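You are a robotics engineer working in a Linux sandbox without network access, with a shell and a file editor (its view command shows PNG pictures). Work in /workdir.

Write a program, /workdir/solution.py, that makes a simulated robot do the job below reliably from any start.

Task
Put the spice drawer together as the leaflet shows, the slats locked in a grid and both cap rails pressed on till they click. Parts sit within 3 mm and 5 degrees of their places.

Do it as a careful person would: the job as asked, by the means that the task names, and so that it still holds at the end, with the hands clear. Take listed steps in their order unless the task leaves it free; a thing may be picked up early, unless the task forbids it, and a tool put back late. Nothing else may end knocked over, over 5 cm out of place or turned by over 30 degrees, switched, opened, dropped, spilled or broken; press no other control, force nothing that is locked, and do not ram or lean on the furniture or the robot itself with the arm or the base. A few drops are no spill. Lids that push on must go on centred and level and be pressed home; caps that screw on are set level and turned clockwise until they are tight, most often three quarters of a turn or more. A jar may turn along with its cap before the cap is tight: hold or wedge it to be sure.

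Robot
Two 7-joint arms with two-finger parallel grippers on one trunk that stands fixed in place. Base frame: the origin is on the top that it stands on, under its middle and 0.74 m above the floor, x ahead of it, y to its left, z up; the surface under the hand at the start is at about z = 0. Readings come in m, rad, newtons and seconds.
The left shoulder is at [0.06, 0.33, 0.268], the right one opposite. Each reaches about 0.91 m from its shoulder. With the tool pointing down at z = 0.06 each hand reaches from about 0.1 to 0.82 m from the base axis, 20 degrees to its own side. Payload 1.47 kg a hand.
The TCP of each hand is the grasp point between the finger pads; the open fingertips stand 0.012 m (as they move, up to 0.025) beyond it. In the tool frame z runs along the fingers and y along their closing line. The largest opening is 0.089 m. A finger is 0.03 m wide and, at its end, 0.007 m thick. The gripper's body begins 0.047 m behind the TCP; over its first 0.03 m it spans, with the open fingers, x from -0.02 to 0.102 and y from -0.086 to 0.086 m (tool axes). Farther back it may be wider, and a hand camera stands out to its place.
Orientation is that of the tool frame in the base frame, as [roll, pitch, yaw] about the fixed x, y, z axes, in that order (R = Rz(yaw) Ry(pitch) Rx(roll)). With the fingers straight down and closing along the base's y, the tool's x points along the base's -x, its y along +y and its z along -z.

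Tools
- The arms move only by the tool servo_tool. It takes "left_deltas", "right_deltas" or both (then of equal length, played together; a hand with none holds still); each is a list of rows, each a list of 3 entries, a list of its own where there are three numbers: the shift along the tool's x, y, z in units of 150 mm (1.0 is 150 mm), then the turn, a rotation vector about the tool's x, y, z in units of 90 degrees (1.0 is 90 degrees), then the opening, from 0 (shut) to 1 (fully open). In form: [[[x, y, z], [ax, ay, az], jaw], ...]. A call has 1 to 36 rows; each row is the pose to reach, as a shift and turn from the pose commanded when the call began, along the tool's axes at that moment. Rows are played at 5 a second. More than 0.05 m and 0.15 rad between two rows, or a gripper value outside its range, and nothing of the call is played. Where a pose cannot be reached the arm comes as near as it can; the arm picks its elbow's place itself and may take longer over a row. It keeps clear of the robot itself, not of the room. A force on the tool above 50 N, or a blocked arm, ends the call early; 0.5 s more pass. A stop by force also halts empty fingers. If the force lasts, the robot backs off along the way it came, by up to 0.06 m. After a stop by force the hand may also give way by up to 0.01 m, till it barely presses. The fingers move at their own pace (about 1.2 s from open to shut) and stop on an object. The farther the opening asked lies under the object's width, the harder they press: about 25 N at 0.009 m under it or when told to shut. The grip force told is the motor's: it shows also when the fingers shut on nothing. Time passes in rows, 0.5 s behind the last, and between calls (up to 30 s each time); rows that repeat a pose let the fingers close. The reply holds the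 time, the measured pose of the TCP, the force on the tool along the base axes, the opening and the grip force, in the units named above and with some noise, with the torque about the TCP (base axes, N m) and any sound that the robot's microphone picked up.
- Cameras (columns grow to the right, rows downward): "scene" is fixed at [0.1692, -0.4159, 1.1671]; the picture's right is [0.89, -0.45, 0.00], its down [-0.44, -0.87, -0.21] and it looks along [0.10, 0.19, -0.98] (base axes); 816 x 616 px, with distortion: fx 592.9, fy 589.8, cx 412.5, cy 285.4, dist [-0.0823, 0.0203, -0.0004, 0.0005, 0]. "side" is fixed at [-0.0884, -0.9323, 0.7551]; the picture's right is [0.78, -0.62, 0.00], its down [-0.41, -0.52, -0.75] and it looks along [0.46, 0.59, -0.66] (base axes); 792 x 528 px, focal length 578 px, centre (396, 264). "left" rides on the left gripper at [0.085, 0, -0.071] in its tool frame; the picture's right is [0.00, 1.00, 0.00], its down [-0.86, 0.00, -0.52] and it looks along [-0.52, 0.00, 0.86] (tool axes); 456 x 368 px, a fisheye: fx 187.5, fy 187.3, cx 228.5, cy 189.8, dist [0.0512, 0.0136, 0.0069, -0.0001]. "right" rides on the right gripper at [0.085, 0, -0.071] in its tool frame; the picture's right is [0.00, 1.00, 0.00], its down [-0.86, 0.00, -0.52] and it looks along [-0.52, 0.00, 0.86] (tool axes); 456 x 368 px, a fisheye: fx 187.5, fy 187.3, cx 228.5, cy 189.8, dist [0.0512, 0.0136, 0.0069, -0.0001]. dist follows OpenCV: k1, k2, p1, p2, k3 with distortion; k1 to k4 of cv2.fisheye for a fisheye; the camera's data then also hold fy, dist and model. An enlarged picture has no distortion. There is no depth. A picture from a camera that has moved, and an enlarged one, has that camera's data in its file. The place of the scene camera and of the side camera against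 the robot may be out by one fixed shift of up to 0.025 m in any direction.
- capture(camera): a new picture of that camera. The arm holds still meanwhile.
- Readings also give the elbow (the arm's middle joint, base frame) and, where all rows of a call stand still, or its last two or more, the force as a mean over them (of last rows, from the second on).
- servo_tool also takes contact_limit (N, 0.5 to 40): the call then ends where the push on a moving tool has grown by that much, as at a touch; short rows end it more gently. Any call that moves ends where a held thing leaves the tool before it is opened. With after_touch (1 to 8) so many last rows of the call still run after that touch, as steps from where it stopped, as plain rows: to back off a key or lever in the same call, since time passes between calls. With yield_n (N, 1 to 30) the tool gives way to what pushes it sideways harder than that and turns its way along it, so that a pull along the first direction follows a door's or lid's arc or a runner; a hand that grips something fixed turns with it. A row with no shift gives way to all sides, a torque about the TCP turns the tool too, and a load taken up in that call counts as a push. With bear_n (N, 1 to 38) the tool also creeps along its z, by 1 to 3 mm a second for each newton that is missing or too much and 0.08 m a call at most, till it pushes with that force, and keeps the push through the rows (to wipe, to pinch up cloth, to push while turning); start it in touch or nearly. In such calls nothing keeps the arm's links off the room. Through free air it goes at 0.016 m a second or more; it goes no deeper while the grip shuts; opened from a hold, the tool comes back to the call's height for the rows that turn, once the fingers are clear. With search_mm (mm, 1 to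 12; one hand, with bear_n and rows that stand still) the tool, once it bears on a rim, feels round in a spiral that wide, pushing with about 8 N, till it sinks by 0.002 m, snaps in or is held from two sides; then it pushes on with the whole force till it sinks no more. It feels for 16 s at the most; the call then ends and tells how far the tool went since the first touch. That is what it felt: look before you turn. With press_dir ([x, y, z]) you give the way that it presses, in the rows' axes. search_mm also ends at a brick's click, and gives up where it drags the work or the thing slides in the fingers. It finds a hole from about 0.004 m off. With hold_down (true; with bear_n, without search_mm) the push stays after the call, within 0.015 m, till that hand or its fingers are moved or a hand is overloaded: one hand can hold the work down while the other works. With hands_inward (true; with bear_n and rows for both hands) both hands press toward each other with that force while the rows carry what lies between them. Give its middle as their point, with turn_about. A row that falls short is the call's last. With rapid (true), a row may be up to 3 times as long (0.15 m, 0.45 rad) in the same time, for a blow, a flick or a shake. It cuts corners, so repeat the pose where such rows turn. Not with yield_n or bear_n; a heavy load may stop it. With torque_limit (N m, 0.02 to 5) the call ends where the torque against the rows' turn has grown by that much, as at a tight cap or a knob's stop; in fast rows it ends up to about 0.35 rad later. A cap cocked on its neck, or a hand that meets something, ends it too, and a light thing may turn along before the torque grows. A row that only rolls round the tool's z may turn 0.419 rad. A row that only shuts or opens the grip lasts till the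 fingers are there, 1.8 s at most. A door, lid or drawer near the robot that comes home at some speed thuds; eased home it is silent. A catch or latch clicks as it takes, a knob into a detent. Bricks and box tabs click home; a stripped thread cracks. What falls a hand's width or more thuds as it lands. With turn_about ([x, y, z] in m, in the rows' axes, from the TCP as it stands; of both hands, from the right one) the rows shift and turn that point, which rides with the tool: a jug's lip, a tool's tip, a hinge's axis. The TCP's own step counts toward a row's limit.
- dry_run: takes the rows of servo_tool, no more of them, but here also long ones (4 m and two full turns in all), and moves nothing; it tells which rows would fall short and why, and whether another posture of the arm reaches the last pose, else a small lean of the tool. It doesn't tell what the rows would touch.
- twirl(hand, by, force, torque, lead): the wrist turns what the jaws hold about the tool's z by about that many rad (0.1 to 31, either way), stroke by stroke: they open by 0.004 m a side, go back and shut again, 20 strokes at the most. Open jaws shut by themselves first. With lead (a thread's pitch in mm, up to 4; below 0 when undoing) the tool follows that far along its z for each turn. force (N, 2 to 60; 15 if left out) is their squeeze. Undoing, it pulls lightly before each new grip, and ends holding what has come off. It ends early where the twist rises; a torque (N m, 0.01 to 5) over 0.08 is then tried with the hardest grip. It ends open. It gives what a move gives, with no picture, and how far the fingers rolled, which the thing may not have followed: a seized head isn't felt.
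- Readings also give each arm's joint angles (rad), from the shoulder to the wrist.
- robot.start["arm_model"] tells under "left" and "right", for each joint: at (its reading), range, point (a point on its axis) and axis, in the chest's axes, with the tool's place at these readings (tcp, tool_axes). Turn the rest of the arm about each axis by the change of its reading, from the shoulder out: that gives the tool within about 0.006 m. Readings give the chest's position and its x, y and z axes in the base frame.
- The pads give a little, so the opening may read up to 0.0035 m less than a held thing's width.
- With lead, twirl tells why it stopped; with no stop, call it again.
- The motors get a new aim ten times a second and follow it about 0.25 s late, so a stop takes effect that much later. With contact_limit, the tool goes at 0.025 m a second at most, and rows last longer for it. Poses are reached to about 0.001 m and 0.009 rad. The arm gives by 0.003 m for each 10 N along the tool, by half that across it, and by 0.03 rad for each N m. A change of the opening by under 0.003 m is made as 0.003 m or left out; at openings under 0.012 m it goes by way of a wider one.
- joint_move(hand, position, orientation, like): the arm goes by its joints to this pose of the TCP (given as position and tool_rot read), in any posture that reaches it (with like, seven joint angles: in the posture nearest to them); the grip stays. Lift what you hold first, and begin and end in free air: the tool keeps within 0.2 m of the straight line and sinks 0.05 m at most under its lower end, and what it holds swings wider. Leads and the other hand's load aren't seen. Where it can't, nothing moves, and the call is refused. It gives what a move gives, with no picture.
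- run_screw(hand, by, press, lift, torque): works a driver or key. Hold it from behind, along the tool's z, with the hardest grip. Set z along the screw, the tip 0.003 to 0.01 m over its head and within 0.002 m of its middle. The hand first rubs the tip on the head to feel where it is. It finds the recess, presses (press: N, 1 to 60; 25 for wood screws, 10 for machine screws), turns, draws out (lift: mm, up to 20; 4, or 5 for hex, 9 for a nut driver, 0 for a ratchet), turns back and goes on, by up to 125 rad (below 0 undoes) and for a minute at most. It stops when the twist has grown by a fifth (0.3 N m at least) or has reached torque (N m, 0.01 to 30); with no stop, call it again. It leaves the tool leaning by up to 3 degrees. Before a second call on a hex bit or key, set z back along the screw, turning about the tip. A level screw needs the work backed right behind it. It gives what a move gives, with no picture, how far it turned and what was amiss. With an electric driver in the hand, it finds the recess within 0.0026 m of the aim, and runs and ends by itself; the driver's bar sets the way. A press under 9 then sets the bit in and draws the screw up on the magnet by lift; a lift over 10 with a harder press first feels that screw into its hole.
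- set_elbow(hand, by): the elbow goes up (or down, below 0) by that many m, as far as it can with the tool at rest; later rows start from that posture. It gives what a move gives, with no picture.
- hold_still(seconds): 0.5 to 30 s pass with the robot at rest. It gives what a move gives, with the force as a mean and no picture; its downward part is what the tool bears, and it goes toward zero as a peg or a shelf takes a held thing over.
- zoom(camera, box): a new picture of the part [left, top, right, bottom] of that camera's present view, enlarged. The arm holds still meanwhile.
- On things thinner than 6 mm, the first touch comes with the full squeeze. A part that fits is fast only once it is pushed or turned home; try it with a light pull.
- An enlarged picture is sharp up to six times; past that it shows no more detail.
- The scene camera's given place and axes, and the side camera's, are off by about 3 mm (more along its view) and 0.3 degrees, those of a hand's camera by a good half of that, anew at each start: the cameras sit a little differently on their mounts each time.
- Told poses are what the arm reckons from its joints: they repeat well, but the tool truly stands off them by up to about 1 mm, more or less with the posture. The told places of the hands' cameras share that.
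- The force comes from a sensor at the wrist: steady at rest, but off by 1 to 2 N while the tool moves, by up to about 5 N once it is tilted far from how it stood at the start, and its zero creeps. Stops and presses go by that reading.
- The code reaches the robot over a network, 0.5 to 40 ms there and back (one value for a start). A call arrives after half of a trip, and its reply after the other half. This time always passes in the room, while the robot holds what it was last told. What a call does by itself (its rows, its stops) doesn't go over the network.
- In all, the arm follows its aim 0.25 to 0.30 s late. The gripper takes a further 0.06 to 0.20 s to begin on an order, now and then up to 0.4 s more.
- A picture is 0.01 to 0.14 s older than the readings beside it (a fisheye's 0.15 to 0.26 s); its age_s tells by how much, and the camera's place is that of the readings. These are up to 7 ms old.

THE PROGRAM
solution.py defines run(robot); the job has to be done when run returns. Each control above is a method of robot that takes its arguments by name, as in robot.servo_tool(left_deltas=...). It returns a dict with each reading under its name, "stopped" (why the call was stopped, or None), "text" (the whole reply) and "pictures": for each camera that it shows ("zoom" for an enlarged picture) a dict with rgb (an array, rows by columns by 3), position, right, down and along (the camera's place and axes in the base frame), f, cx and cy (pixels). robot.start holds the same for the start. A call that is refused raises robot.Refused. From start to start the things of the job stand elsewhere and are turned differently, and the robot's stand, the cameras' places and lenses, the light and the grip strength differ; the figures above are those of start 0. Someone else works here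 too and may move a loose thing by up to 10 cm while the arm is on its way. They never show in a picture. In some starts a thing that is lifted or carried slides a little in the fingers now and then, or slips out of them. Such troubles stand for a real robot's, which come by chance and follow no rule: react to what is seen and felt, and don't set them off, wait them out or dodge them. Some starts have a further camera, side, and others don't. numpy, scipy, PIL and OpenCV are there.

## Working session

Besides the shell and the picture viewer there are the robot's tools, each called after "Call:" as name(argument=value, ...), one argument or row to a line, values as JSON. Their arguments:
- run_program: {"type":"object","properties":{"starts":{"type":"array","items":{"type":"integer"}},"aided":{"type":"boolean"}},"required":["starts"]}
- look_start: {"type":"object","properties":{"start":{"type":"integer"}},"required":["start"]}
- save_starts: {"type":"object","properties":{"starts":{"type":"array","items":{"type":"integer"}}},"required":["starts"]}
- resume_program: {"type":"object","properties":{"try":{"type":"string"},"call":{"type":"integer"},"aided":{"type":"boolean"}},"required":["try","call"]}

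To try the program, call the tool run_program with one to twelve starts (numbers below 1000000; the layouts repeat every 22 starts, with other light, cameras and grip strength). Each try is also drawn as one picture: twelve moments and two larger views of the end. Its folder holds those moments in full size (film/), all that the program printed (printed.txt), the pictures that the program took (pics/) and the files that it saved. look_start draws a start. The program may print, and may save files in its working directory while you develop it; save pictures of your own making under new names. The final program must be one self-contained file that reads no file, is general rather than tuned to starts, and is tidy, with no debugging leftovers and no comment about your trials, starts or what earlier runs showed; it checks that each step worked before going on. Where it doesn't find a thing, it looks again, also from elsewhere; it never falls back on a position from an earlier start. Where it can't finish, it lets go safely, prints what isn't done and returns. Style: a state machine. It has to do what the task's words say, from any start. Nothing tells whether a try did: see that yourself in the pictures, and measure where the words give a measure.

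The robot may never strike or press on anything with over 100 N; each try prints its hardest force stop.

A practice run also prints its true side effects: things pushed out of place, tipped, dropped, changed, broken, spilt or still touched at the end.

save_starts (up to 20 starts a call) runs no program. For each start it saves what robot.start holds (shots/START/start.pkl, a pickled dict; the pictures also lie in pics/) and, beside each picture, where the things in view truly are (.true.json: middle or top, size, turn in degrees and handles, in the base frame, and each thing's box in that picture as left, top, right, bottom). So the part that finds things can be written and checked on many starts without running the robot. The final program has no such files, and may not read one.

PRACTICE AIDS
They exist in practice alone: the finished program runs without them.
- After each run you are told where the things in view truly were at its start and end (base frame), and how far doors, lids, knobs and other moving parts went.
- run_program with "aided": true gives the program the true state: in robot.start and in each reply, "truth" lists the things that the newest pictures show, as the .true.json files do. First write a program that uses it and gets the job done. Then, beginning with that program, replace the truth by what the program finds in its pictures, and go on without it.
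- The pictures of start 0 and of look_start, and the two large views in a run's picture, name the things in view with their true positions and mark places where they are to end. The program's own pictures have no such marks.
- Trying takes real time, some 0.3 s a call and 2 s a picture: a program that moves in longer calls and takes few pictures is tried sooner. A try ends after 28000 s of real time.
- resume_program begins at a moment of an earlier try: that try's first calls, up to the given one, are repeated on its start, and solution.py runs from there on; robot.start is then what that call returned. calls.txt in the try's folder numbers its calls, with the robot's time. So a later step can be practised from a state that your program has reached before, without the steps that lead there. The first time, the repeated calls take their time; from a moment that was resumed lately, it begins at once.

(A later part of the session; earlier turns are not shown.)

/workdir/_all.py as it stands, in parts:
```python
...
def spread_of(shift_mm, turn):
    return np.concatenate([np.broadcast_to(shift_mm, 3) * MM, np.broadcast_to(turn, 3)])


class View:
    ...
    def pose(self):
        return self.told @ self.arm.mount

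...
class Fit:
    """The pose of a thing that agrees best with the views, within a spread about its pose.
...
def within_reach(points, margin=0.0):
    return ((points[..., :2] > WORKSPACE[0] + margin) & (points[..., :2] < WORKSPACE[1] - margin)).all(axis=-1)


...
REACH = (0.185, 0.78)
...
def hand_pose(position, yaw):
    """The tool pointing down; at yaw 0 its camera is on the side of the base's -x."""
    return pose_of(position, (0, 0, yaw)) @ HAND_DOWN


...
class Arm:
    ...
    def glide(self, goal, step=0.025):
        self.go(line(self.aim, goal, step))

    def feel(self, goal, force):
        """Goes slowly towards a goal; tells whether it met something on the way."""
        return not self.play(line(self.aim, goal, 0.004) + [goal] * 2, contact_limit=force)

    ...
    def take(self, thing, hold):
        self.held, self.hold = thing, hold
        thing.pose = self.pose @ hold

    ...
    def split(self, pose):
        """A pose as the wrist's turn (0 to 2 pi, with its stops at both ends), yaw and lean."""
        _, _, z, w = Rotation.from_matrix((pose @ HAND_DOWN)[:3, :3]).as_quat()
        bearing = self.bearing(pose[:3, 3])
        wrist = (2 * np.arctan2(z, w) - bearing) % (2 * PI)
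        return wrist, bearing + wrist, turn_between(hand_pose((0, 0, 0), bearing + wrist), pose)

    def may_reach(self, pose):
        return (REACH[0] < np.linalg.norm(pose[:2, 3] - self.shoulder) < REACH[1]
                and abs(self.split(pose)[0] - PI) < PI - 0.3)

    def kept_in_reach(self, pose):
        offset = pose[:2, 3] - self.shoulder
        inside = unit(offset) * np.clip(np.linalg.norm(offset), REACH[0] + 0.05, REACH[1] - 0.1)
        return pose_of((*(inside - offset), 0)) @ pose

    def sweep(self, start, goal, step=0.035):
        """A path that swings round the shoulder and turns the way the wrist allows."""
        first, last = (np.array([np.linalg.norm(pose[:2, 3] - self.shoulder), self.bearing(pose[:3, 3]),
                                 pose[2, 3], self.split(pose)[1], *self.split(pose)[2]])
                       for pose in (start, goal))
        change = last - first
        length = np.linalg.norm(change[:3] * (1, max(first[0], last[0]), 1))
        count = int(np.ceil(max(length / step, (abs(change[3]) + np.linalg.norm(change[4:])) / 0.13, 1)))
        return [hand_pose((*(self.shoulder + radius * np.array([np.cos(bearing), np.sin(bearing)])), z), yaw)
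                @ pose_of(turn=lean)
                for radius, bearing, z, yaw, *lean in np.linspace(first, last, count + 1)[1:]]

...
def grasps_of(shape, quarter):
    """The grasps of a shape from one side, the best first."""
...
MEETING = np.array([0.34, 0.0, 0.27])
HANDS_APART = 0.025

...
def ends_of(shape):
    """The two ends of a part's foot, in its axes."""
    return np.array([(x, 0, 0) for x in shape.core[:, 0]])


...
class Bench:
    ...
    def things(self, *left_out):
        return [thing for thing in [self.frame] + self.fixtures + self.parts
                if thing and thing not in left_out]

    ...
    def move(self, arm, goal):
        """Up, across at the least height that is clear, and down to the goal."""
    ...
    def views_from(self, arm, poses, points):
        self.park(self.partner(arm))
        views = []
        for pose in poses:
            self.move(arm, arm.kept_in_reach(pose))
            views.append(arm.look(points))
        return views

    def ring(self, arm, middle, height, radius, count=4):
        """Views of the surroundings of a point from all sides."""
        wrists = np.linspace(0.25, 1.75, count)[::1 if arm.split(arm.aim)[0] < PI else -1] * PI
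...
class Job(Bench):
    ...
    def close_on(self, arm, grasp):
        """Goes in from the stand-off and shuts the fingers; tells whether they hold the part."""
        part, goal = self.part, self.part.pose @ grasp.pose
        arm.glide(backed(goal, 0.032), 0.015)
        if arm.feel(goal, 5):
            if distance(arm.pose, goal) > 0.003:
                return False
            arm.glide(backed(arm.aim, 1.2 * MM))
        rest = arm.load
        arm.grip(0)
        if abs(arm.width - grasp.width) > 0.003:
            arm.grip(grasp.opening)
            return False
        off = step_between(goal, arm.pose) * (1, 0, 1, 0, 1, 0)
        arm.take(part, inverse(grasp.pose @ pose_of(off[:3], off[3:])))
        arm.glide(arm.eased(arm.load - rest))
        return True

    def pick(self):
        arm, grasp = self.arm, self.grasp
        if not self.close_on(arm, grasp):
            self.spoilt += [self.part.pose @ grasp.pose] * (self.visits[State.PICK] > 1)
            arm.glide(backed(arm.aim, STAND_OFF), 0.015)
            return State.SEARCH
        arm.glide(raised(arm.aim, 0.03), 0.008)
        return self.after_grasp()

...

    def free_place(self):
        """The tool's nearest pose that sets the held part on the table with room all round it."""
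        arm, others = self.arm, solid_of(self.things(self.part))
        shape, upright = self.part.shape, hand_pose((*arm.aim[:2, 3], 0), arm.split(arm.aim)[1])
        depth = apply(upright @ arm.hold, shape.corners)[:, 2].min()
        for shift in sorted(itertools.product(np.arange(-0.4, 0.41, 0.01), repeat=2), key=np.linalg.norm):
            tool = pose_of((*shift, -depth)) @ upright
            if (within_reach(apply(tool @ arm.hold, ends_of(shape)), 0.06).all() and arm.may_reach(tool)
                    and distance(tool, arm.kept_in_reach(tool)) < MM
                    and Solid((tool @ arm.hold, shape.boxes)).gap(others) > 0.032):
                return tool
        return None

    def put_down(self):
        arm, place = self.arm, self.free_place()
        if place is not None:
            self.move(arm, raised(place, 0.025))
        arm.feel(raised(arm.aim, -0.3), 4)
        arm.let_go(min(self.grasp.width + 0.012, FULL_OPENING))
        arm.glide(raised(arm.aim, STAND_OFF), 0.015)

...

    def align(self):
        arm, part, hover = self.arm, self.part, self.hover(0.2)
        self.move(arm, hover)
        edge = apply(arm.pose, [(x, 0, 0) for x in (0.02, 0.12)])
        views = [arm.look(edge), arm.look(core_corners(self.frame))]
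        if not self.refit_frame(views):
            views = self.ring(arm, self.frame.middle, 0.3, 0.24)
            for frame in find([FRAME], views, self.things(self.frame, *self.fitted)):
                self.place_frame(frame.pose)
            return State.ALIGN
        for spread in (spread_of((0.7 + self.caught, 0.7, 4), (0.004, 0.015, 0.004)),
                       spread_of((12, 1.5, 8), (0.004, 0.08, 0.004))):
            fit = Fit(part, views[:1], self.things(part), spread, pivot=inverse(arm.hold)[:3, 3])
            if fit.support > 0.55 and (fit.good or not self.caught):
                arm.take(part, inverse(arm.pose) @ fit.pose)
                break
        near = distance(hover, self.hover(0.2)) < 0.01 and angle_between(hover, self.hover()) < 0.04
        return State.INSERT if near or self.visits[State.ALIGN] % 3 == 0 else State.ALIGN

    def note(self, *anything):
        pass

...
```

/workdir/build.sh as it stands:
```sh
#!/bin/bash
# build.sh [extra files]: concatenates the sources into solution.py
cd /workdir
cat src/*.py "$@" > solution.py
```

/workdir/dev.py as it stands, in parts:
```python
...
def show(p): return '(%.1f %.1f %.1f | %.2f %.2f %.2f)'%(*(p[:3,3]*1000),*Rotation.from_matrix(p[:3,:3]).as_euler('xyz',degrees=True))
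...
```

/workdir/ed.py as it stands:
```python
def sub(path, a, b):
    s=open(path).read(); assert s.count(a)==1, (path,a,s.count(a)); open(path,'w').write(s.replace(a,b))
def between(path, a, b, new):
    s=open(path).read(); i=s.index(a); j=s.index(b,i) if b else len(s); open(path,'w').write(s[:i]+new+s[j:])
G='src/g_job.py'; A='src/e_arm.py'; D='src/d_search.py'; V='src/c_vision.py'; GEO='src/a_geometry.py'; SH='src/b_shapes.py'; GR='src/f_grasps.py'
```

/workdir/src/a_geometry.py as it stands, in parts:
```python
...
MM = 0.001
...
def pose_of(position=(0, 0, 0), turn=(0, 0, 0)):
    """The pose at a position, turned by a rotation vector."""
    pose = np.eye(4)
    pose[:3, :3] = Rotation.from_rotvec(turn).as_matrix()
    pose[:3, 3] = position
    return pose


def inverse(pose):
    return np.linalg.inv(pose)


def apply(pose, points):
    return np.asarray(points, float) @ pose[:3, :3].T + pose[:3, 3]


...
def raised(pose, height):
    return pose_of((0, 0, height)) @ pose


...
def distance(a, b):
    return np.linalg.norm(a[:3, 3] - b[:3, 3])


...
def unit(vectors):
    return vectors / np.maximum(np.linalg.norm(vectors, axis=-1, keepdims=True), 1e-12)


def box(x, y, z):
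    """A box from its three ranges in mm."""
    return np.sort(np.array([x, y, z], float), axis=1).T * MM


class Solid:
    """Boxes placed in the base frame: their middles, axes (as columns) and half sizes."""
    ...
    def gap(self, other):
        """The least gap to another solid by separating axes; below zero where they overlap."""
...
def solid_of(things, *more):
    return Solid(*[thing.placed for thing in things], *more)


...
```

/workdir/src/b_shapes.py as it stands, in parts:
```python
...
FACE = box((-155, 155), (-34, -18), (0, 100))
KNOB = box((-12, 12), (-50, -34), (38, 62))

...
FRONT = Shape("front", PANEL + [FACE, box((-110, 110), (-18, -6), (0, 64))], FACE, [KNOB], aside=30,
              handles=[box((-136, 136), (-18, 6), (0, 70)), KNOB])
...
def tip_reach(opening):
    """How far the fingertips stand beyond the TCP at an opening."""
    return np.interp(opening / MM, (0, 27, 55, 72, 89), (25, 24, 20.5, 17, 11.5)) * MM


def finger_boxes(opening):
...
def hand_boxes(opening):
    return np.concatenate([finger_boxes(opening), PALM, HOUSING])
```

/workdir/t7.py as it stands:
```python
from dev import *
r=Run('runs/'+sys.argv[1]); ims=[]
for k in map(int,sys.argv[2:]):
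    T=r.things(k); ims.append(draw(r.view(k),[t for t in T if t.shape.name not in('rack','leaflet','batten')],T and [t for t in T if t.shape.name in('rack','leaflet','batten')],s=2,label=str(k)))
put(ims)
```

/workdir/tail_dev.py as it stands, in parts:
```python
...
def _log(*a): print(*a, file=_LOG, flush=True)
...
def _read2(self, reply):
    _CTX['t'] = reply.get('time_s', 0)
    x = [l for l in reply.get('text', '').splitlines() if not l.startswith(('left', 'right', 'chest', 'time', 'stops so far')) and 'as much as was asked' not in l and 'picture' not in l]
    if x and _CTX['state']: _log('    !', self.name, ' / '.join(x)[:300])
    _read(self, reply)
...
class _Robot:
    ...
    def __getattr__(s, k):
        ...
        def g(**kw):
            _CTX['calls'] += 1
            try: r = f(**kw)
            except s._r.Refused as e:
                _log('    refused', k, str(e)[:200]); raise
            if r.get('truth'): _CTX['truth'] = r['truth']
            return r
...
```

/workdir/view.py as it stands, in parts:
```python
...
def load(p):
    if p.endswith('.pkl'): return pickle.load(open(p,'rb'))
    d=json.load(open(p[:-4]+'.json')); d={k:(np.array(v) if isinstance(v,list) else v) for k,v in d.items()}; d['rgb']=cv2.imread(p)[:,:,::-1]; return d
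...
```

```bash
cd /workdir && python - <<'E'
from dev import *
for q in (1,3):
  g0=grasps_of(FRONT,q)[0]
  for bite in (26,19,14):
    row=[]
    for along in (0.03,0.035,0.04,0.045,0.05,0.06,0.07):
        best=[]
        for g in grasps_of(FRONT,0):
            if abs(g.along-along)<1e-6 and abs(g.pose[2,3]-(0.1-bite*MM+tip_reach(0.016)))<1e-4 and g.opening>0.035:
                H=[Solid((p,hand_boxes(w)),(p,finger_boxes(w+0.024))) for p,w in ((g0.pose,g0.width),(g.pose,g.width))]
                best.append(round(H[0].gap(H[1])*1000))
        row.append(best)
    print(q,bite,show(g0.pose),row)
E
grep -rn "clear of the robot\|itself\|too near\|too close" runs/*/log.txt runs/*/printed.txt 2>/dev/null | cut -c1-330 | head -8
```

```text
1 26 (0.0 -60.1 50.0 | 90.00 0.00 -180.00) [[-1, -1], [4, 4], [9, 9], [14, 14], [19, 19], [25, 25], [35, 35]]
1 19 (0.0 -60.1 50.0 | 90.00 0.00 -180.00) [[-1, -1], [4, 4], [9, 9], [14, 14], [19, 19], [29, 29], [35, 35]]
1 14 (0.0 -60.1 50.0 | 90.00 0.00 -180.00) [[1, 1], [4, 4], [9, 9], [14, 14], [19, 19], [29, 29], [35, 35]]
3 26 (-30.0 4.4 35.0 | -90.00 0.00 180.00) [[25, 25], [30, 30], [33, 33], [39, 39], [39, 39], [48, 48], [50, 50]]
3 19 (-30.0 4.4 35.0 | -90.00 0.00 180.00) [[27, 27], [30, 30], [35, 35], [40, 40], [44, 44], [50, 50], [50, 50]]
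3 14 (-30.0 4.4 35.0 | -90.00 0.00 180.00) [[29, 29], [32, 32], [35, 35], [40, 40], [44, 44], [50, 50], [50, 50]]
```

```bash
cd /workdir && python - <<'E'
from ed import *
sub(G,"HANDS_APART = 0.025","HANDS_APART = 0.012")
sub(G,"""        arm.glide(raised(arm.aim, 0.03), 0.008)
""","""        rest = arm.load
        arm.glide(raised(arm.aim, 0.03), 0.008)
        self.note(0, arm.load - rest)
""")
sub('tail_dev.py',"""            if r.get('truth')""","""            if k == 'dry_run' and 'every row is in reach' not in r['text']: _log('    dry:', r['text'][:400].replace('\\n', ' / '))
            if r.get('truth')""")
E
python mkresume.py 019_start5 11 && ./build.sh tail_dev.py /tmp/resume.py && python -c "import solution"; sed -n 120,128p runs/019_start5/calls.txt
```

```text
SEARCH [the front] call 104 t=229 cpu=0
120 254.7 s zoom
121 258.1 s servo_tool
122 258.1 s zoom
123 261.5 s servo_tool
124 261.6 s zoom
125 268.5 s dry_run
126 277.1 s servo_tool
127 277.1 s zoom
128 278.5 s servo_tool
```

```bash
cd /workdir && python mkresume.py 019_start5 13 && ./build.sh tail_dev.py /tmp/resume.py && python -c "import solution"
```

```text
LOCATE [the front] call 124 t=262 cpu=7
```

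Call:
resume_program(
  try="019_start5",
  call=127,
)

```text
start 5: the program ran to its end; ended at 1513 s after 529 calls; force stops 0; side effects: none; picture: runs/020_start5/film.png
truly, at the start (base frame, m): drawer back panel middle [0.33, 0.025, 0.04], turned -180.0 degrees; spice drawer front middle [0.33, -0.499, 0.055], turned 0.0 degrees; short divider slat middle [0.33, 0.078, 0.032], turned 0.0 degrees; short divider slat middle [0.33, 0.126, 0.032], turned 0.0 degrees; short divider slat middle [0.33, 0.174, 0.032], turned 0.0 degrees; long divider slat middle [0.33, -0.385, 0.032], turned 0.0 degrees; long divider slat middle [0.33, -0.433, 0.032], turned 0.0 degrees; cap rail middle [0.329, 0.277, 0.007], turned 110.0 degrees; cap rail middle [0.31, -0.653, 0.007], turned 60.0 degrees; drawer frame middle [0.315, -0.18, 0.046], turned -90.0 degrees; drawer leaflet middle [0.592, -0.202, 0.133], turned -87.0 degrees
truly, at the end (base frame, m): drawer back panel middle [0.419, -0.181, 0.043], turned 90.0 degrees; spice drawer front middle [0.188, -0.181, 0.058], turned -90.0 degrees; short divider slat middle [0.33, 0.078, 0.032], turned 0.0 degrees; short divider slat middle [0.33, 0.126, 0.032], turned 0.0 degrees; short divider slat middle [0.33, 0.174, 0.032], turned 0.0 degrees; long divider slat middle [0.33, -0.385, 0.032], turned 0.0 degrees; long divider slat middle [0.33, -0.431, 0.032], turned 0.0 degrees; cap rail middle [0.329, 0.277, 0.007], turned 110.0 degrees; cap rail middle [0.31, -0.653, 0.007], turned 60.0 degrees
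Not done: the front, the right short slat, the middle short slat, the left short slat, the far long slat, the near long slat, the right cap rail, the left cap rail
extra {'locate': -8, 'pick': -8, 'hand_over': 1, 'align': -6, 'insert': -7, 'verify': 3, 'BLOCKED': 12, 'recover': 12, 'search': 12} t=1513 cpu=174
```

```bash
cd /workdir && cut -c1-300 runs/020_start5/log.txt | head -60
```

```text
LOCATE [the front] call 126 t=277 cpu=0
    fit front v0-0 (331.1 -504.9 7.8 | -67.36 -0.15 0.15) step [-0.4  1.1 -0.2  0.1 -0.1  0.7] sup 0.91 end 0.90 n 161 ev 91
PICK [the front] call 129 t=280 cpu=1
      0.0 [-0.1  -0.7  -5.6  -0.07  0.   -0.03]
    grasp right q 1 along -0 open 48 w 25.5 (0.0 -60.1 50.0 | -90.00 0.00 0.00)
HAND_OVER [the front] call 135 t=290 cpu=1
    fit front v1-1 (363.1 -25.3 186.0 | -45.37 0.45 -0.17) step [ 0.9 -1.9 -1.1 -0.7  5.5  6.2] sup 0.76 end 0.57 n 347 ev 143
    grasp left q 0 along -45 open 40 w 15.9 (-45.0 -26.0 98.4 | 180.00 0.00 -0.00)
ALIGN [the front] call 152 t=330 cpu=3
    fit frame v2-3 (314.4 -181.1 -0.0 | -0.00 0.00 -0.15) step [-0.2 -0.8 -0.  -0.   0.  -6. ] sup 0.65 end 0.58 n 488 ev 146
    fit front v2-2 (230.5 -176.2 113.4 | -0.39 2.13 -90.23) step [-0.5  0.8 -4.9 -3.3 37.5 -1.6] sup 0.54 end 0.37 n 190 ev 37
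    fit front v2-2 (230.8 -181.1 112.7 | -0.35 5.10 -90.00) step [ 9.7  0.8 -3.7 -2.5 89.3  2.6] sup 0.63 end 0.21 n 191 ev 54
ALIGN [the front] call 155 t=335 cpu=3
    fit frame v4-5 (315.4 -180.7 0.0 | -0.00 -0.00 0.22) step [ 0.9  0.4  0.  -0.  -0.   6.4] sup 0.74 end 0.66 n 553 ev 213
    fit front v4-4 (230.2 -179.7 120.3 | 0.03 0.32 -89.97) step [ 0.  -0.3  0.1 -2.5  2.6 -0.3] sup 0.64 end 0.24 n 192 ev 56
INSERT [the front] call 158 t=338 cpu=3
      105.0 [-0.2   0.3   0.3  -0.06 -0.01  0.01] False [-0.1  0.2 -0.5  0.2]
      98.3 [-0.1   0.1   0.2  -0.03  0.    0.  ] False [0.7 0.4 0.3 0.4]
      91.4 [ 0.1   0.5   0.   -0.07  0.03 -0.01] False [-0.  -0.3 -0.4 -0.3]
      84.2 [ 0.1   0.2   0.   -0.03  0.04  0.  ] False [-0.   0.3 -0.4  0.3]
      78.5 [ 0.   -1.5   3.2   0.14 -0.02 -0.02] False [ 0.3 -0.3 -0.4 -0.3]
ALIGN [the front] call 164 t=346 cpu=3
    fit frame v6-7 (315.2 -180.6 0.0 | 0.00 -0.00 0.23) step [-0.1  0.   0.   0.  -0.   0.1] sup 0.72 end 0.64 n 568 ev 208
    fit front v6-6 (231.1 -179.5 119.7 | -0.11 0.44 -89.86) step [-0.2 -0.   0.2 -2.3  5.1  0. ] sup 0.65 end 0.23 n 190 ev 56
    fit front v6-6 (230.9 -170.6 120.0 | -0.15 0.74 -89.84) step [-8.7 -0.1  0.8 -3.  10.2  0.4] sup 0.71 end 0.49 n 189 ev 69
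INSERT [the front] call 167 t=349 cpu=4
      104.7 [-0.3   0.1   0.    0.   -0.05  0.  ] False [-0.   0.4  0.3  0.4]
      98.4 [-0.2   0.    0.2   0.03 -0.03  0.  ] False [-0.5  0.7 -0.2  0.7]
      90.8 [-0.2   0.2   0.1  -0.01 -0.04 -0.01] False [-0.  -0.4  0.3 -0.4]
      84.2 [-0.2   0.1   0.1   0.   -0.04  0.  ] False [-0.  -0.2  0.3 -0.2]
      77.4 [-0.1   0.2   0.   -0.03 -0.07 -0.02] False [ 0.   0.3 -0.3  0.3]
      72.2 [ 0.9   0.3  -0.2  -0.03 -0.12 -0.02] True [1.4 1.6 1.1 1.6]
      65.7 [ 0.6   0.2  -0.4  -0.07 -0.08 -0.06] False [1.2 1.3 0.9 1.3]
      55.7 [ 0.4  -0.1   0.1   0.   -0.05 -0.03] False [1.3 1.3 1.  1.3]
      45.2 [ 1.6   0.4   0.1   0.01 -0.13 -0.05] False [1.  1.1 0.7 1.1]
      35.6 [ 0.4   0.    0.2  -0.01 -0.09 -0.02] False [1.3 1.4 1.  1.4]
      25.8 [ 0.    0.2   0.2  -0.01 -0.01 -0.01] False [1.3 1.6 1.  1.6]
      15.7 [ 0.2   0.    0.3   0.02 -0.05 -0.02] False [1.2 1.4 0.9 1.4]
      5.8 [ 0.5   0.3   0.2  -0.01 -0.03 -0.04] False [1.  1.3 0.7 1.3]
      -1.5 [-0.9   1.7   6.1  -0.08 -0.17  0.01] False [1.2 0.5 0.9 0.5]
VERIFY [the front] call 186 t=376 cpu=4
    ** Blocked ['(159.7 -183.7 351.3 | -179.91 0.00 -90.07)', '(280.4 -559.7 329.5 | 179.91 0.29 0.00)']
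RECOVER [the front] call 189 t=382 cpu=4
    refused joint_move it found no way there; nothing moved
SEARCH [the front] call 193 t=386 cpu=4
    fit frame v9-15 (315.5 -179.9 0.0 | -0.00 0.00 0.13) step [ 0.3  0.8  0.  -0.   0.  -1.7] sup 0.54 end 0.44 n 3766 ev 728
    fit front v9-15 (210.8 -181.0 7.2 | -0.30 0.24 -89.89) step [ 1.1  0.6 -0.7 -5.2  4.1 -0.2] sup 0.75 end 0.59 n 3698 ev 1468
    fit front v9-15 (160.0 -181.1 7.0 | -0.39 -0.15 90.12) step [  0.1  -0.6  -0.2 -11.9   1.5   0.2] sup 0.43 end 0.28 n 3230 ev 252
    fit front v9-15 (159.5 -181.4 108.9 | 176.84 0.18 -89.86) step [ -0.1   2.4  -0.4 -50.    0.9  -0.4] sup 0.43 end 0.26 n 2408 ev 198
    fit front v9-15 (211.0 -181.2 107.0 | 179.78 -0.11 90.14) step [ 0.1  0.1  0.4 -9.  -2.2 -0.6] sup 0.52 end 0.44 n 2506 ev 424
VERIFY [the front] call 216 t=432 cpu=18
    ** Blocked ['(189.4 -251.0 300.2 | 179.91 -0.11 0.00)', '(279.9 -559.7 330.1 | 179.79 0.00 -0.11)']
RECOVER [the front] call 222 t=464 cpu=18
SEARCH [the front] call 226 t=472 cpu=18
    fit frame v17-23 (315.6 -179.8 0.0 | -0.00 -0.00 0.15) step [ 0.1  0.1  0.  -0.  -0.   0.5] sup 0.55 end 0.45 n 3735 ev 746
    fit front v17-23 (210.9 -180.9 7.7 | -0.33 0.09 -89.83) step [ 0.9  0.6 -0.2 -5.8  1.6  0.3] sup 0.75 end 0.61 n 3633 ev 1462
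    fit front v17-23 (161.8 -181.2 6.6 | -1.39 -0.11 90.16) step [ -0.1  -1.4  -0.7 -30.   -0.3  -0.2] sup 0.43 end 0.28 n 3151 ev 252
    fit front v17-23 (159.6 -181.2 109.0 | 177.08 0.09 -89.83) step [ -0.    2.2  -0.1 -45.2   0.1   0. ] sup 0.41 end 0.23 n 2396 ev 136
    fit front v17-23 (211.1 -180.9 106.9 | 179.78 0.02 90.20) step [ 0.   0.1  1.  -9.7 -2.1 -0.6] sup 0.51 end 0.44 n 2459 ev 392
VERIFY [the front] call 249 t=518 cpu=30
```

```bash
cd /workdir && for s in 15 24 26 28; do grep -A3 '^ALIGN' runs/017_start$s/log.txt | grep 'fit' | grep -v frame | sed 's/.*fit //; s/v[0-9]*-[0-9]* ([^)]*)//' | cut -c1-110; echo; done; grep -h -A4 '^VERIFY' runs/017_start{15,24,26,28}/log.txt | grep '^      0.0' | tr -d '\n' | sed 's/      0.0//g'; echo; grep -A30 '^INSPECT' runs/017_start26/log.txt | cut -c1-170
```

```text
back panel  step [-0.2  0.1 -0.7  0.  -0.5 -0.4] sup 0.72 end 0.56 n 80 ev 29
front  step [ 0.1  0.5 -2.3 -5.6  0.4 -0. ] sup 0.65 end 0.47 n 204 ev 62
short slat  step [-0.4 -0.7  2.  -0.1  0.7 -1.4] sup 0.74 end 0.53 n 64 ev 25
short slat  step [ 0.   0.3 -0.5 -0.  -1.  -1.6] sup 0.72 end 0.64 n 66 ev 25
short slat  step [ 0.2 -0.7  0.7  0.  -1.2 -1.8] sup 0.75 end 0.54 n 66 ev 26
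long slat  step [ 0.2  0.  -0.7  0.  -2.1 -2.8] sup 0.66 end 0.48 n 58 ev 18
long slat  step [ 0.4 -0.  -0.8  0.  -2.5 -0.3] sup 0.78 end 0.38 n 49 ev 21
cap rail  step [ 0.3 -0.2 -1.8 -0.1 -5.7  1.4] sup 0.88 end 0.94 n 79 ev 42
cap rail  step [-0.   1.  -1.6  0.4 -0.   0.1] sup 0.79 end 0.33 n 75 ev 33

back panel  step [-0.5  1.1 -1.2 -0.  -1.1  0.1] sup 0.71 end 0.52 n 82 ev 30
front  step [ 0.2  0.1 -2.1 -2.2  0.9  1.8] sup 0.64 end 0.43 n 193 ev 56
short slat  step [-0.4 -0.7  2.1  0.1  1.   0.6] sup 0.75 end 0.51 n 65 ev 26
short slat  step [-0.  -0.7  0.1  0.1  0.5 -1. ] sup 0.78 end 0.69 n 65 ev 28
short slat  step [-0.1 -0.6  2.7  0.1 -1.   0.1] sup 0.77 end 0.56 n 64 ev 27
long slat  step [-0.  -0.2  0.6 -0.  -0.7 -0.6] sup 0.78 end 0.49 n 53 ev 23
long slat  step [ 0.  -0.1  1.   0.  -0.4 -0.2] sup 0.87 end 0.50 n 48 ev 25
cap rail  step [ 0.2 -0.1 -5.8 -0.  -2.7  0.3] sup 0.92 end 0.99 n 72 ev 41
cap rail  step [-0.  -0.8 -0.9 -0.3  4.6  0.4] sup 0.83 end 0.89 n 76 ev 37

back panel  step [ 0.3 -0.4 -0.1  0.1 -2.8  1.5] sup 0.71 end 0.40 n 79 ev 28
front  step [ 0.1 -0.1 -2.6 -4.  -6.8  2.8] sup 0.65 end 0.50 n 193 ev 57
short slat  step [-0.1 -0.1  1.1  0.   2.5  1.5] sup 0.78 end 0.63 n 57 ev 24
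short slat  step [ 0.4 -0.1  2.7  0.1 -0.6  1.6] sup 0.74 end 0.51 n 55 ev 22
short slat  step [-0.   0.   3.1 -0.1 -1.7  1.5] sup 0.76 end 0.54 n 55 ev 22
long slat  step [-0.1  0.5 -0.1  0.1  0.7  1.3] sup 0.74 end 0.49 n 61 ev 24
long slat  step [ 0.  -0.1  0.8  0.   0.9  1. ] sup 0.78 end 0.50 n 50 ev 21
cap rail  step [ 0.1 -0.2 -1.  -0.1  4.3  3. ] sup 0.78 end 0.08 n 69 ev 30
cap rail  step [-0.2 -0.3 -1.3 -0.1 -0.4  3.6] sup 0.81 end 0.98 n 75 ev 34

back panel  step [ 0.   0.6 -0.7 -0.   0.3 -3.1] sup 0.70 end 0.47 n 82 ev 29
front  step [ 0.2  0.1 -2.2 -3.7  3.3 -2.2] sup 0.58 end 0.35 n 178 ev 42
short slat  step [-0.6  0.1  2.9  0.   0.7 -1.5] sup 0.72 end 0.43 n 63 ev 24
short slat  step [ 0.5 -0.1 -1.2 -0.1 -3.2 -1.6] sup 0.76 end 0.51 n 57 ev 23
short slat  step [-0.1  0.4  0.2  0.   0.3 -1.9] sup 0.77 end 0.65 n 65 ev 27
long slat  step [ 0.1 -0.2 -0.7 -0.1 -1.6 -2.8] sup 0.71 end 0.47 n 60 ev 22
long slat  step [ 0.2  0.6  0.7 -0.  -1.4 -2.5] sup 0.77 end 0.48 n 54 ev 23
cap rail  step [ 0.  -0.2 -1.3 -0.1  0.7 -0.4] sup 0.82 end 0.01 n 74 ev 35
cap rail  step [-0.4  0.  -1.4  0.   5.8 -1.5] sup 0.85 end 0.95 n 69 ev 34

 [0.75 0.98] [1.45 1.01] [1.32 1.65] [1.38 1.49] [0.54 0.81] [0.97 0.63] [1.37 0.17] [0.57 1.17] [0.59 1.73] [1.09 0.17] [1.27 1.21] [1.55 0.25] [1.7  0.28] [1.91 0.77] [0.76 1.04] [0.87 0.78] [0.69 0.77] [0.72 0.3 ] [0.86 1.39] [2.05 0.8 ] [1.5 0.9] [0.97 0.79] [1.46 0.97] [1.42 1.12] [1.47 0.27] [1.09 0.64] [0.72 1.15] [0.77 0.74] [1.23 0.78]
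INSPECT [] call 387 t=703 cpu=119
    ! left head pan, tilt: [-0.197, 1.033]
    ! left head pan, tilt: [-0.197, 1.033]
    ! left head pan, tilt: [-0.197, 1.033]
    ! left head pan, tilt: [-0.197, 1.033]
    fit back panel v67-70 (421.6 -178.4 8.3 | -0.78 -0.11 90.20) step [-0.7 -2.3  0.4 -8.4 -1.1  2.8] sup 0.57 end 0.49 n 1090 ev 238
      0.0 [2.42 0.61]
    fit front v67-70 (212.0 -179.5 7.4 | -0.17 0.01 -89.72) step [ 1.2  2.3  0.2 -0.8 -0.1  5.8] sup 0.71 end 0.57 n 1925 ev 685
      0.0 [3.42 0.63]
    fit short slat v67-70 (315.8 -245.6 7.8 | -1.09 0.02 -179.76) step [ -0.9   0.9   1.3 -20.5  -2.2   3.5] sup 0.66 end 0.48 n 651 ev 203
      0.0 [1.56 0.19]
    fit short slat v67-70 (317.6 -179.9 7.3 | 0.06 0.04 -179.66) step [-1.4  1.4 -0.1  1.6 -2.6 -4. ] sup 0.61 end 0.46 n 644 ev 166
      0.0 [3.75 0.78]
    fit short slat v67-70 (315.7 -112.5 7.4 | 0.13 -0.25 0.25) step [ 0.8 -1.6 -0.4  7.9  1.4  1.8] sup 0.51 end 0.48 n 646 ev 105
      0.0 [2.23 1.06]
    fit long slat v67-70 (349.9 -179.6 8.2 | -0.09 0.32 90.33) step [-1.1 -2.2  0.9  1.7  4.1  2.7] sup 0.71 end 0.48 n 806 ev 293
      0.0 [2.84 0.95]
    fit long slat v67-70 (283.5 -178.8 8.0 | 0.24 -0.19 -89.64) step [ 0.3  2.3  0.6  0.3 -3.   2.4] sup 0.72 end 0.42 n 788 ev 294
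      0.0 [3.34 0.49]
    fit cap rail v67-70 (316.7 -317.2 78.7 | 0.62 0.06 0.20) step [ 3.  -0.4  0.7 -8.3  4.6  2.5] sup 0.68 end 0.53 n 770 ev 256
      0.0 [2.53 0.37]
    fit cap rail v67-70 (316.0 -40.7 77.5 | -2.04 0.18 -179.73) step [ -0.2  -0.3  -0.9 -27.4   1.3   0.5] sup 0.69 end 0.70 n 770 ev 259
      0.0 [2.26 1.89]
FINISH [] call 395 t=721 cpu=121
    ! left head pan, tilt: [-0.197, 1.033]
    ! left head pan, tilt: [-0.197, 1.033]
    ! left head pan, tilt: [-0.197, 1.033]
```

```bash
cd /workdir && python t7.py 020_start5 2 4 6 3; awk '/^CHOOSE \[the right cap/,/^INSPECT/' runs/017_start28/log.txt | cut -c1-170
```

```text
CHOOSE [the right cap rail] call 308 t=576 cpu=143
LOCATE [the right cap rail] call 308 t=576 cpu=143
    fit cap rail v57-57 (317.3 -663.2 0.0 | -3.28 -0.04 19.74) step [ 3.1  1.5 -0.5 -0.  -0.1  1.8] sup 0.88 end 0.62 n 129 ev 69
PICK [the right cap rail] call 311 t=583 cpu=143
    grasp right q 0 along 10 open 42 w 18.4 (10.0 0.0 26.8 | 180.00 0.00 -0.00)
ALIGN [the right cap rail] call 317 t=592 cpu=143
    fit frame v58-59 (315.0 -179.9 -0.0 | -0.00 0.00 -0.34) step [ 0.1  0.1 -0.  -0.   0.   2.2] sup 0.60 end 0.52 n 362 ev 92
    fit cap rail v58-58 (313.5 -290.5 119.0 | -0.10 0.17 -0.65) step [ 0.  -0.2 -1.3 -0.1  0.7 -0.4] sup 0.82 end 0.01 n 74 ev 35
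INSERT [the right cap rail] call 320 t=598 cpu=144
      34.1 [ 0.1  -0.1  -0.3   0.02  0.03  0.  ] False [-0.2 -0.5 -0.2  0.6]
      27.0 [ 0.1  -0.2   0.    0.03  0.03 -0.01] False [ 0.4 -1.1  0.4 -0. ]
      19.7 [ 0.6   0.    0.   -0.01  0.03  0.01] False [ 0.3  0.8  0.3 -0.2]
      13.3 [ 0.4   0.   -0.1  -0.01  0.04  0.  ] False [ 0.1  0.8  0.1 -0.2]
      6.2 [ 0.8  -1.   -0.1  -0.02  0.07  0.  ] False [ 0.1 -0.8  0.1  0.6]
      0.4 [ 2.4  -0.6   2.7  -0.01 -0.03 -0.01] False [ 1.4 -0.8  1.4  0.1]
    ! right heard: snap
      -0.7 [ 4.5  -0.6  -2.5  -0.11  0.03 -0.03] True [ 1.6 -1.   1.6 -0.1]
PRESS [the right cap rail] call 332 t=614 cpu=144
VERIFY [the right cap rail] call 338 t=623 cpu=144
    fit cap rail v60-61 (314.2 -318.1 78.3 | 1.18 0.02 -0.40) step [ 0.1 -0.4 -0.7 20.6  0.4 -1. ] sup 0.77 end 0.60 n 388 ev 163
      0.0 [0.77 0.74]
CHOOSE [the left cap rail] call 343 t=630 cpu=144
LOCATE [the left cap rail] call 343 t=630 cpu=144
    fit cap rail v62-62 (381.2 297.4 0.8 | -2.37 -0.26 -153.88) step [ 2.6  0.  -0.1 -0.  -0.7  0.8] sup 0.94 end 0.75 n 129 ev 76
PICK [the left cap rail] call 348 t=642 cpu=144
    grasp left q 0 along -10 open 42 w 18.0 (-10.0 0.0 26.8 | 180.00 0.00 180.00)
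ALIGN [the left cap rail] call 354 t=652 cpu=144
    fit frame v63-64 (313.2 -179.6 -0.0 | -0.00 0.00 -0.32) step [-1.8  0.3 -0.  -0.   0.   0.5] sup 0.67 end 0.56 n 191 ev 60
    fit cap rail v63-63 (314.4 -67.9 115.3 | -0.21 0.17 179.40) step [-0.4  0.  -1.4  0.   5.8 -1.5] sup 0.85 end 0.95 n 69 ev 34
INSERT [the left cap rail] call 357 t=657 cpu=144
      30.7 [ 0.    0.1   0.    0.    0.   -0.01] False [-0.3 -0.4 -0.3  0.3]
      23.5 [-0.1   0.1  -0.1   0.01 -0.01  0.  ] False [-0.7  0.3 -0.7  1. ]
      16.8 [ 0.    0.1   0.1   0.01  0.01 -0.01] False [ 0.2 -0.2  0.2  0.5]
      9.8 [ 0.   -0.1   0.    0.03  0.01  0.  ] False [ 0.3  0.7  0.3 -0.7]
      2.7 [ 0.2  -0.5   0.    0.    0.01 -0.06] False [ 0.4  0.3  0.4 -0.7]
      0.7 [-0.6   0.8   1.7   0.    0.01 -0.05] True [ 0.2  0.1  0.2 -0.9]
PRESS [the left cap rail] call 368 t=672 cpu=145
      0.2 [-1.5   1.8   5.3  -0.01  0.05  0.01] 0
      0.0 [-1.9   3.   10.    0.01  0.04  0.01] 0
      -0.1 [-1.9   3.9  14.3   0.03  0.06 -0.01] 0
    ! left heard: snap
      -1.0 [-2.    2.2  14.9   0.04  0.07  0.02] 1
VERIFY [the left cap rail] call 378 t=685 cpu=145
    fit cap rail v65-66 (314.8 -42.0 78.3 | -0.52 0.03 179.49) step [-0.8  0.4 -0.7 -9.1  0.5 -3.3] sup 0.84 end 0.58 n 388 ev 190
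      0.0 [1.23 0.78]
CHOOSE [] call 383 t=694 cpu=145
INSPECT [] call 383 t=694 cpu=145
```

View /workdir/v/a.png

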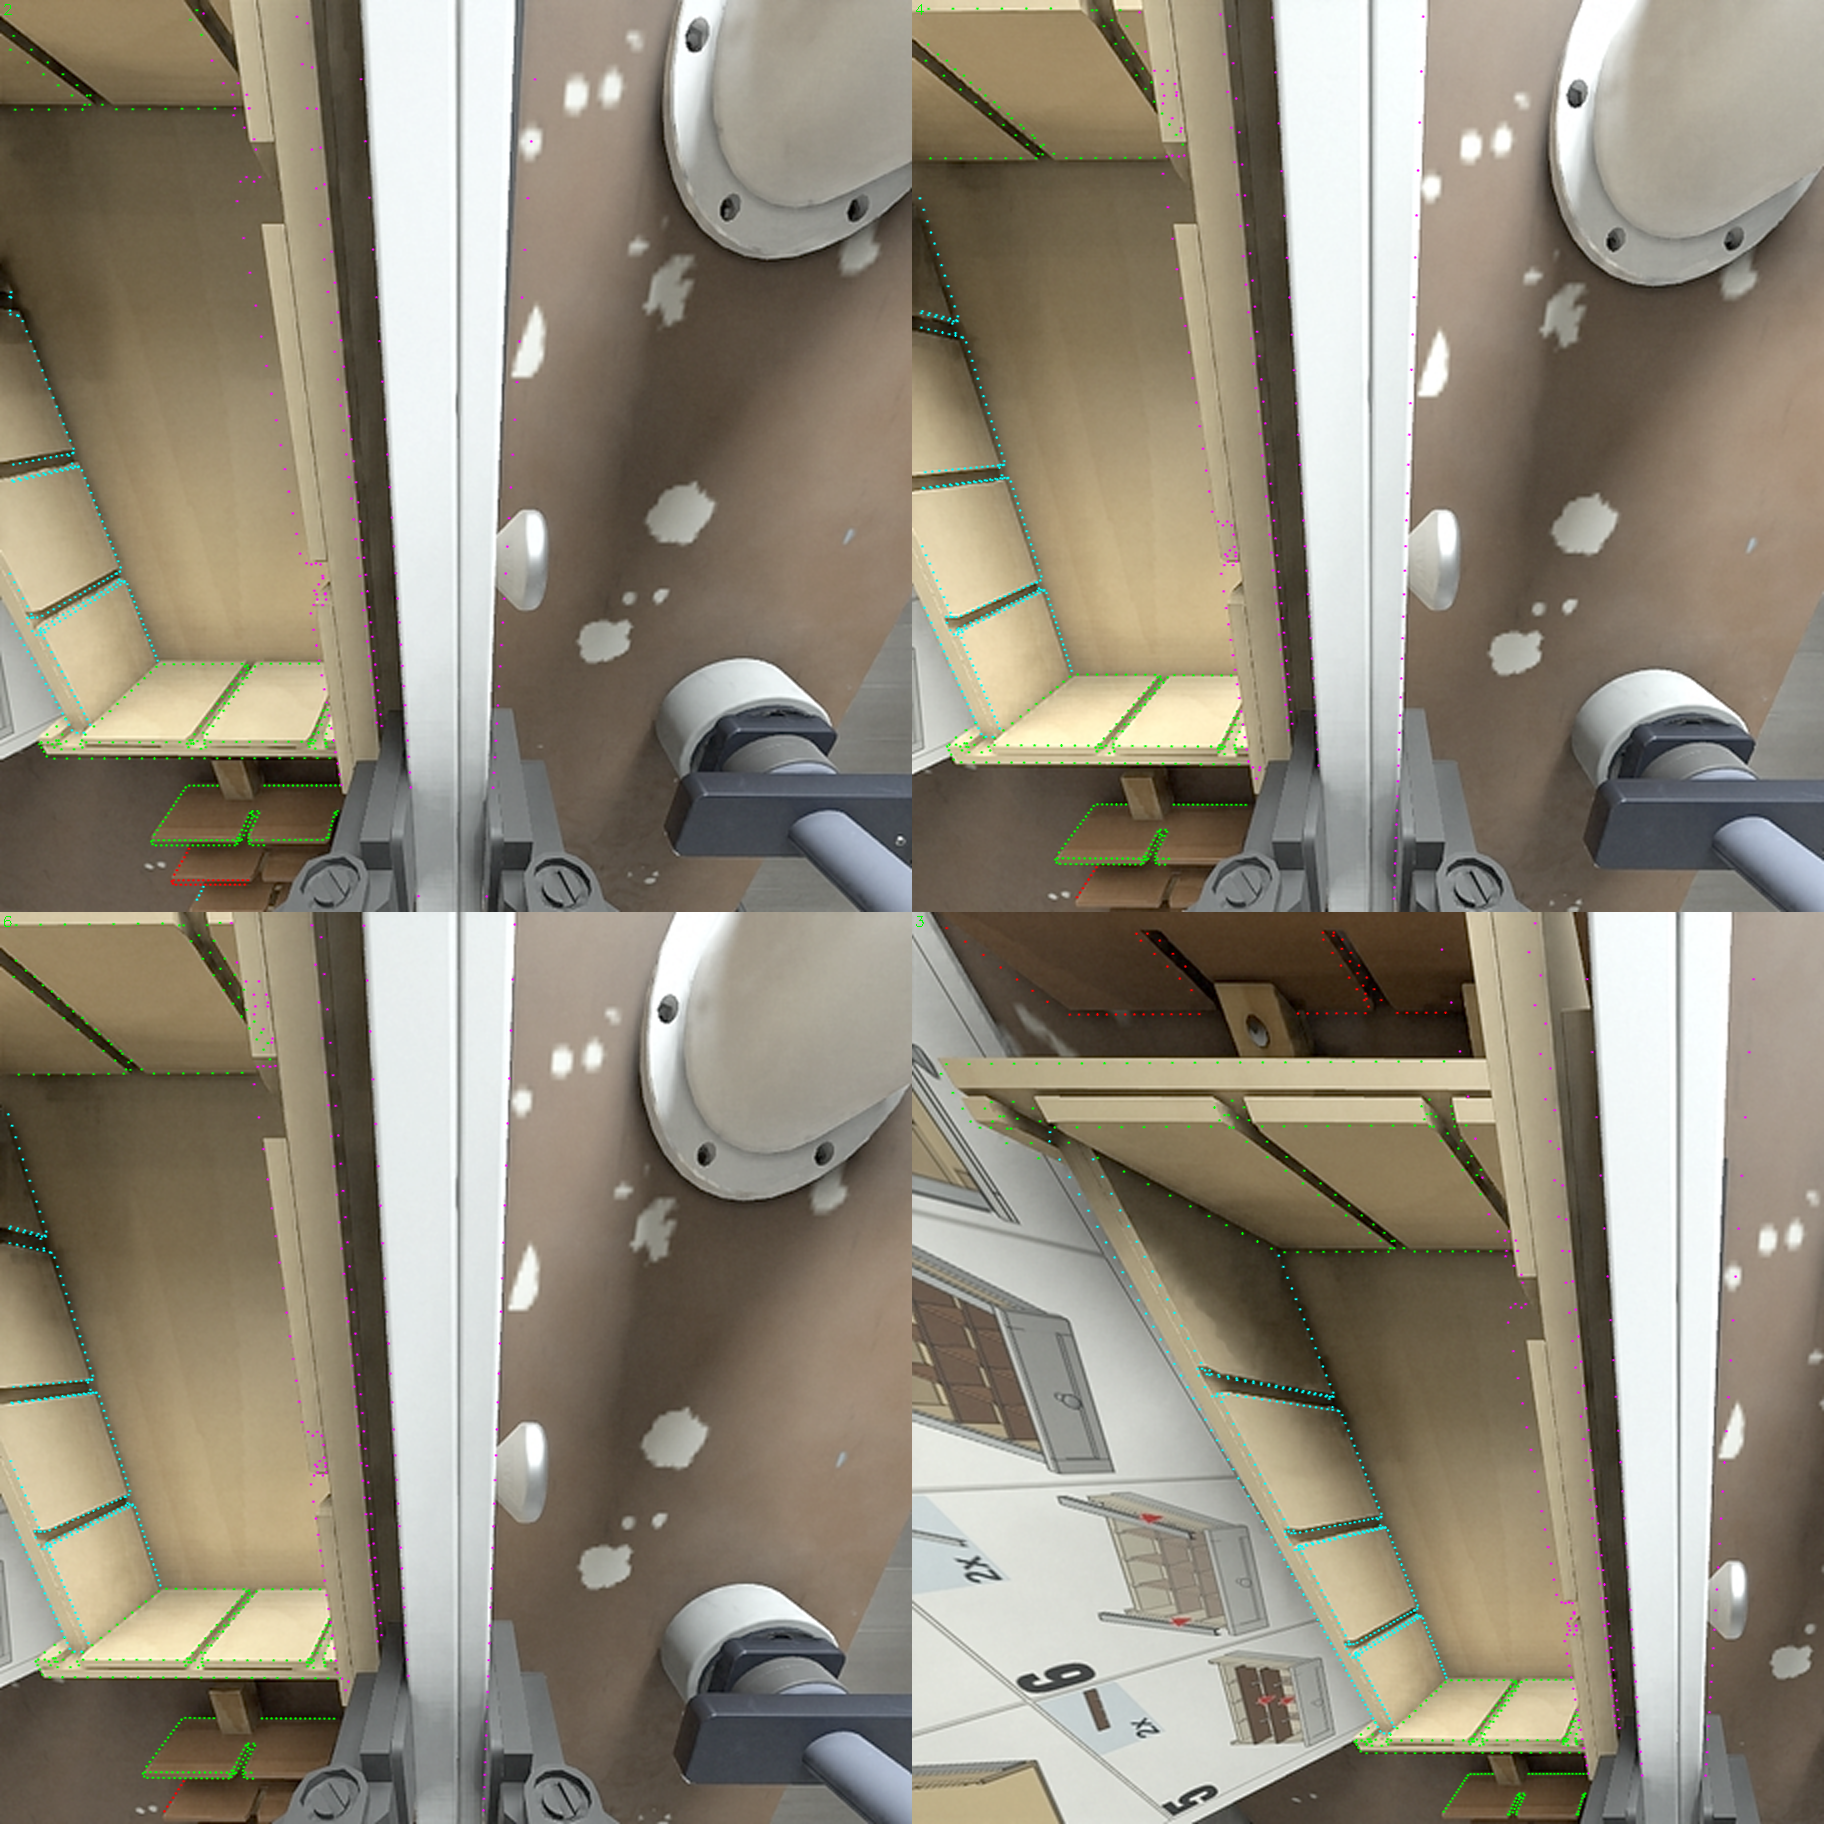

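```bash
cd /workdir && python - <<'E'
from ed import *
between(A,"    def kept_in_reach","    def sweep",'''    def kept_in_reach(self, pose):
        """The nearest pose that is well in reach, and well away from both shoulders."""
        for shoulder, farthest in ((self.shoulder, REACH[1] - 0.1), (self.shoulder * (1, -1), np.inf)):
            offset = pose[:2, 3] - shoulder
            inside = unit(offset) * np.clip(np.linalg.norm(offset), REACH[0] + 0.05, farthest)
            pose = pose_of((*(inside - offset), 0)) @ pose
        return pose

''')
sub(G,'''            self.move(arm, arm.kept_in_reach(pose))
            views.append''','''            try:
                self.move(arm, arm.kept_in_reach(pose))
            except Blocked:
                if np.linalg.norm(arm.load[:3]) > 10 or "force" in arm.stopped:
                    raise
            views.append''')
between(G,"        for spread in (spread_of((0.7 + self.caught","        near = distance",'''        self.measure_hold(views[0])
''')
sub(G,'''    def align(self):''','''    def measure_hold(self, view):
        """Finds how the part sits in the fingers: as it was taken, else tipped, else slid along."""
        arm, part = self.arm, self.part
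        doubts = (((0.7 + self.caught, 0.7, 4), 0.015), ((1.5, 1.5, 8), 0.08), ((10, 1, 3), 0.015))
        for stage, (shift, tip) in enumerate(doubts):
            fit = Fit(part, [view], self.things(part), spread_of(shift, (0.004, tip, 0.004)),
                      pivot=inverse(arm.hold)[:3, 3])
            if fit.support > 0.55 and (fit.good or stage < 2):
                arm.take(part, inverse(arm.pose) @ fit.pose)
                if fit.good or stage == self.caught == 0:
                    return

    def align(self):''')
between(G,"    def free_place","        arm.feel(raised(arm.aim, -0.3), 4)",'''    def free_place(self):
        """The tool's nearest pose that sets the held part on the table with the most room round it."""
        arm, others, best = self.arm, solid_of(self.things(self.part)), (-np.inf, self.arm.aim)
        shape, upright = self.part.shape, hand_pose((*arm.aim[:2, 3], 0), arm.split(arm.aim)[1])
        depth = apply(upright @ arm.hold, shape.corners)[:, 2].min()
        for shift in sorted(itertools.product(np.arange(-0.4, 0.41, 0.01), repeat=2), key=np.linalg.norm):
            tool = pose_of((*shift, -depth)) @ upright
            if (best[0] < 0.032 and within_reach(apply(tool @ arm.hold, ends_of(shape)), 0.06).all()
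                    and arm.may_reach(tool) and distance(tool, arm.kept_in_reach(tool)) < MM):
                best = max(best, (Solid((tool @ arm.hold, shape.boxes)).gap(others), tool), key=lambda b: b[0])
        return raised(best[1], 0.025 if best[0] > 0.005 else 0.12)

    def put_down(self):
        arm = self.arm
        self.move(arm, self.free_place())
''')
sub(SH,"KNOB = box((-12, 12), (-50, -34), (38, 62))","KNOB = box((-13, 13), (-50, -34), (37, 63))")
sub('tail_dev.py',"'stops so far')","'stops so far', 'head pan')")
E
python mkresume.py 017_start23 57 28 1 && ./build.sh tail_dev.py /tmp/resume.py && python -c "import solution"
```

```text
SEARCH [the front] call 101 t=229 cpu=33
```

Call:
resume_program(
  try="017_start23",
  call=101,
)

```text
start 23: the program crashed; ended at 416 s after 148 calls; force stops 0; side effects: wd front is still touched; picture: runs/021_start23/film.png
truly, at the start (base frame, m): drawer back panel middle [0.33, 0.025, 0.04], turned -180.0 degrees; spice drawer front middle [0.33, -0.499, 0.055], turned 0.0 degrees; short divider slat middle [0.33, 0.078, 0.032], turned 0.0 degrees; short divider slat middle [0.33, 0.126, 0.032], turned 0.0 degrees; short divider slat middle [0.33, 0.174, 0.032], turned 0.0 degrees; long divider slat middle [0.33, -0.385, 0.032], turned 0.0 degrees; long divider slat middle [0.33, -0.433, 0.032], turned 0.0 degrees; cap rail middle [0.319, 0.259, 0.007], turned -79.0 degrees; cap rail middle [0.362, -0.668, 0.007], turned -79.0 degrees; drawer leaflet middle [0.579, -0.139, 0.133], turned -90.0 degrees; drawer frame middle [0.315, -0.18, 0.046], turned -90.0 degrees
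truly, at the end (base frame, m): drawer back panel middle [0.419, -0.181, 0.043], turned 90.0 degrees; spice drawer front middle [0.198, -0.18, 0.173], turned -90.0 degrees; short divider slat middle [0.33, 0.078, 0.032], turned 0.0 degrees; short divider slat middle [0.33, 0.126, 0.032], turned 0.0 degrees; short divider slat middle [0.33, 0.174, 0.032], turned 0.0 degrees; long divider slat middle [0.33, -0.385, 0.032], turned 0.0 degrees; long divider slat middle [0.33, -0.433, 0.032], turned 0.0 degrees; cap rail middle [0.319, 0.259, 0.007], turned -79.0 degrees; cap rail middle [0.362, -0.668, 0.007], turned -79.0 degrees; drawer frame middle [0.315, -0.18, 0.046], turned -90.0 degrees; drawer leaflet middle [0.579, -0.139, 0.133], turned -90.0 degrees
extra {'search': 1, 'locate': -8, 'pick': -8, 'hand_over': 1, 'align': 3, 'insert': 3, 'BLOCKED': 13, 'recover': 12} t=416 cpu=11
Traceback (most recent call last):
  File "solution.py", line 1644, in run
    try: _run(_Robot(robot))
         ~~~~^^^^^^^^^^^^^^^
  File "solution.py", line 1546, in run
    Job(robot).run()
    ~~~~~~~~~~~~~~^^
  File "solution.py", line 1154, in run
    self.finish()
    ~~~~~~~~~~~^^
  File "solution.py", line 1613, in g
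    try: return f(self)
                ~^^^^^^
  File "solution.py", line 1538, in finish
    self.put_down()
    ~~~~~~~~~~~~~^^
  File "solution.py", line 1335, in put_down
    self.move(arm, self.free_place())
    ~~~~~~~~~^^^^^^^^^^^^^^^^^^^^^^^^
  File "solution.py", line 1061, in move
    arm.go(best[1])
    ~~~~~~^^^^^^^^^
  File "solution.py", line 808, in go
    raise Blocked
<run_path>.Blocked
```

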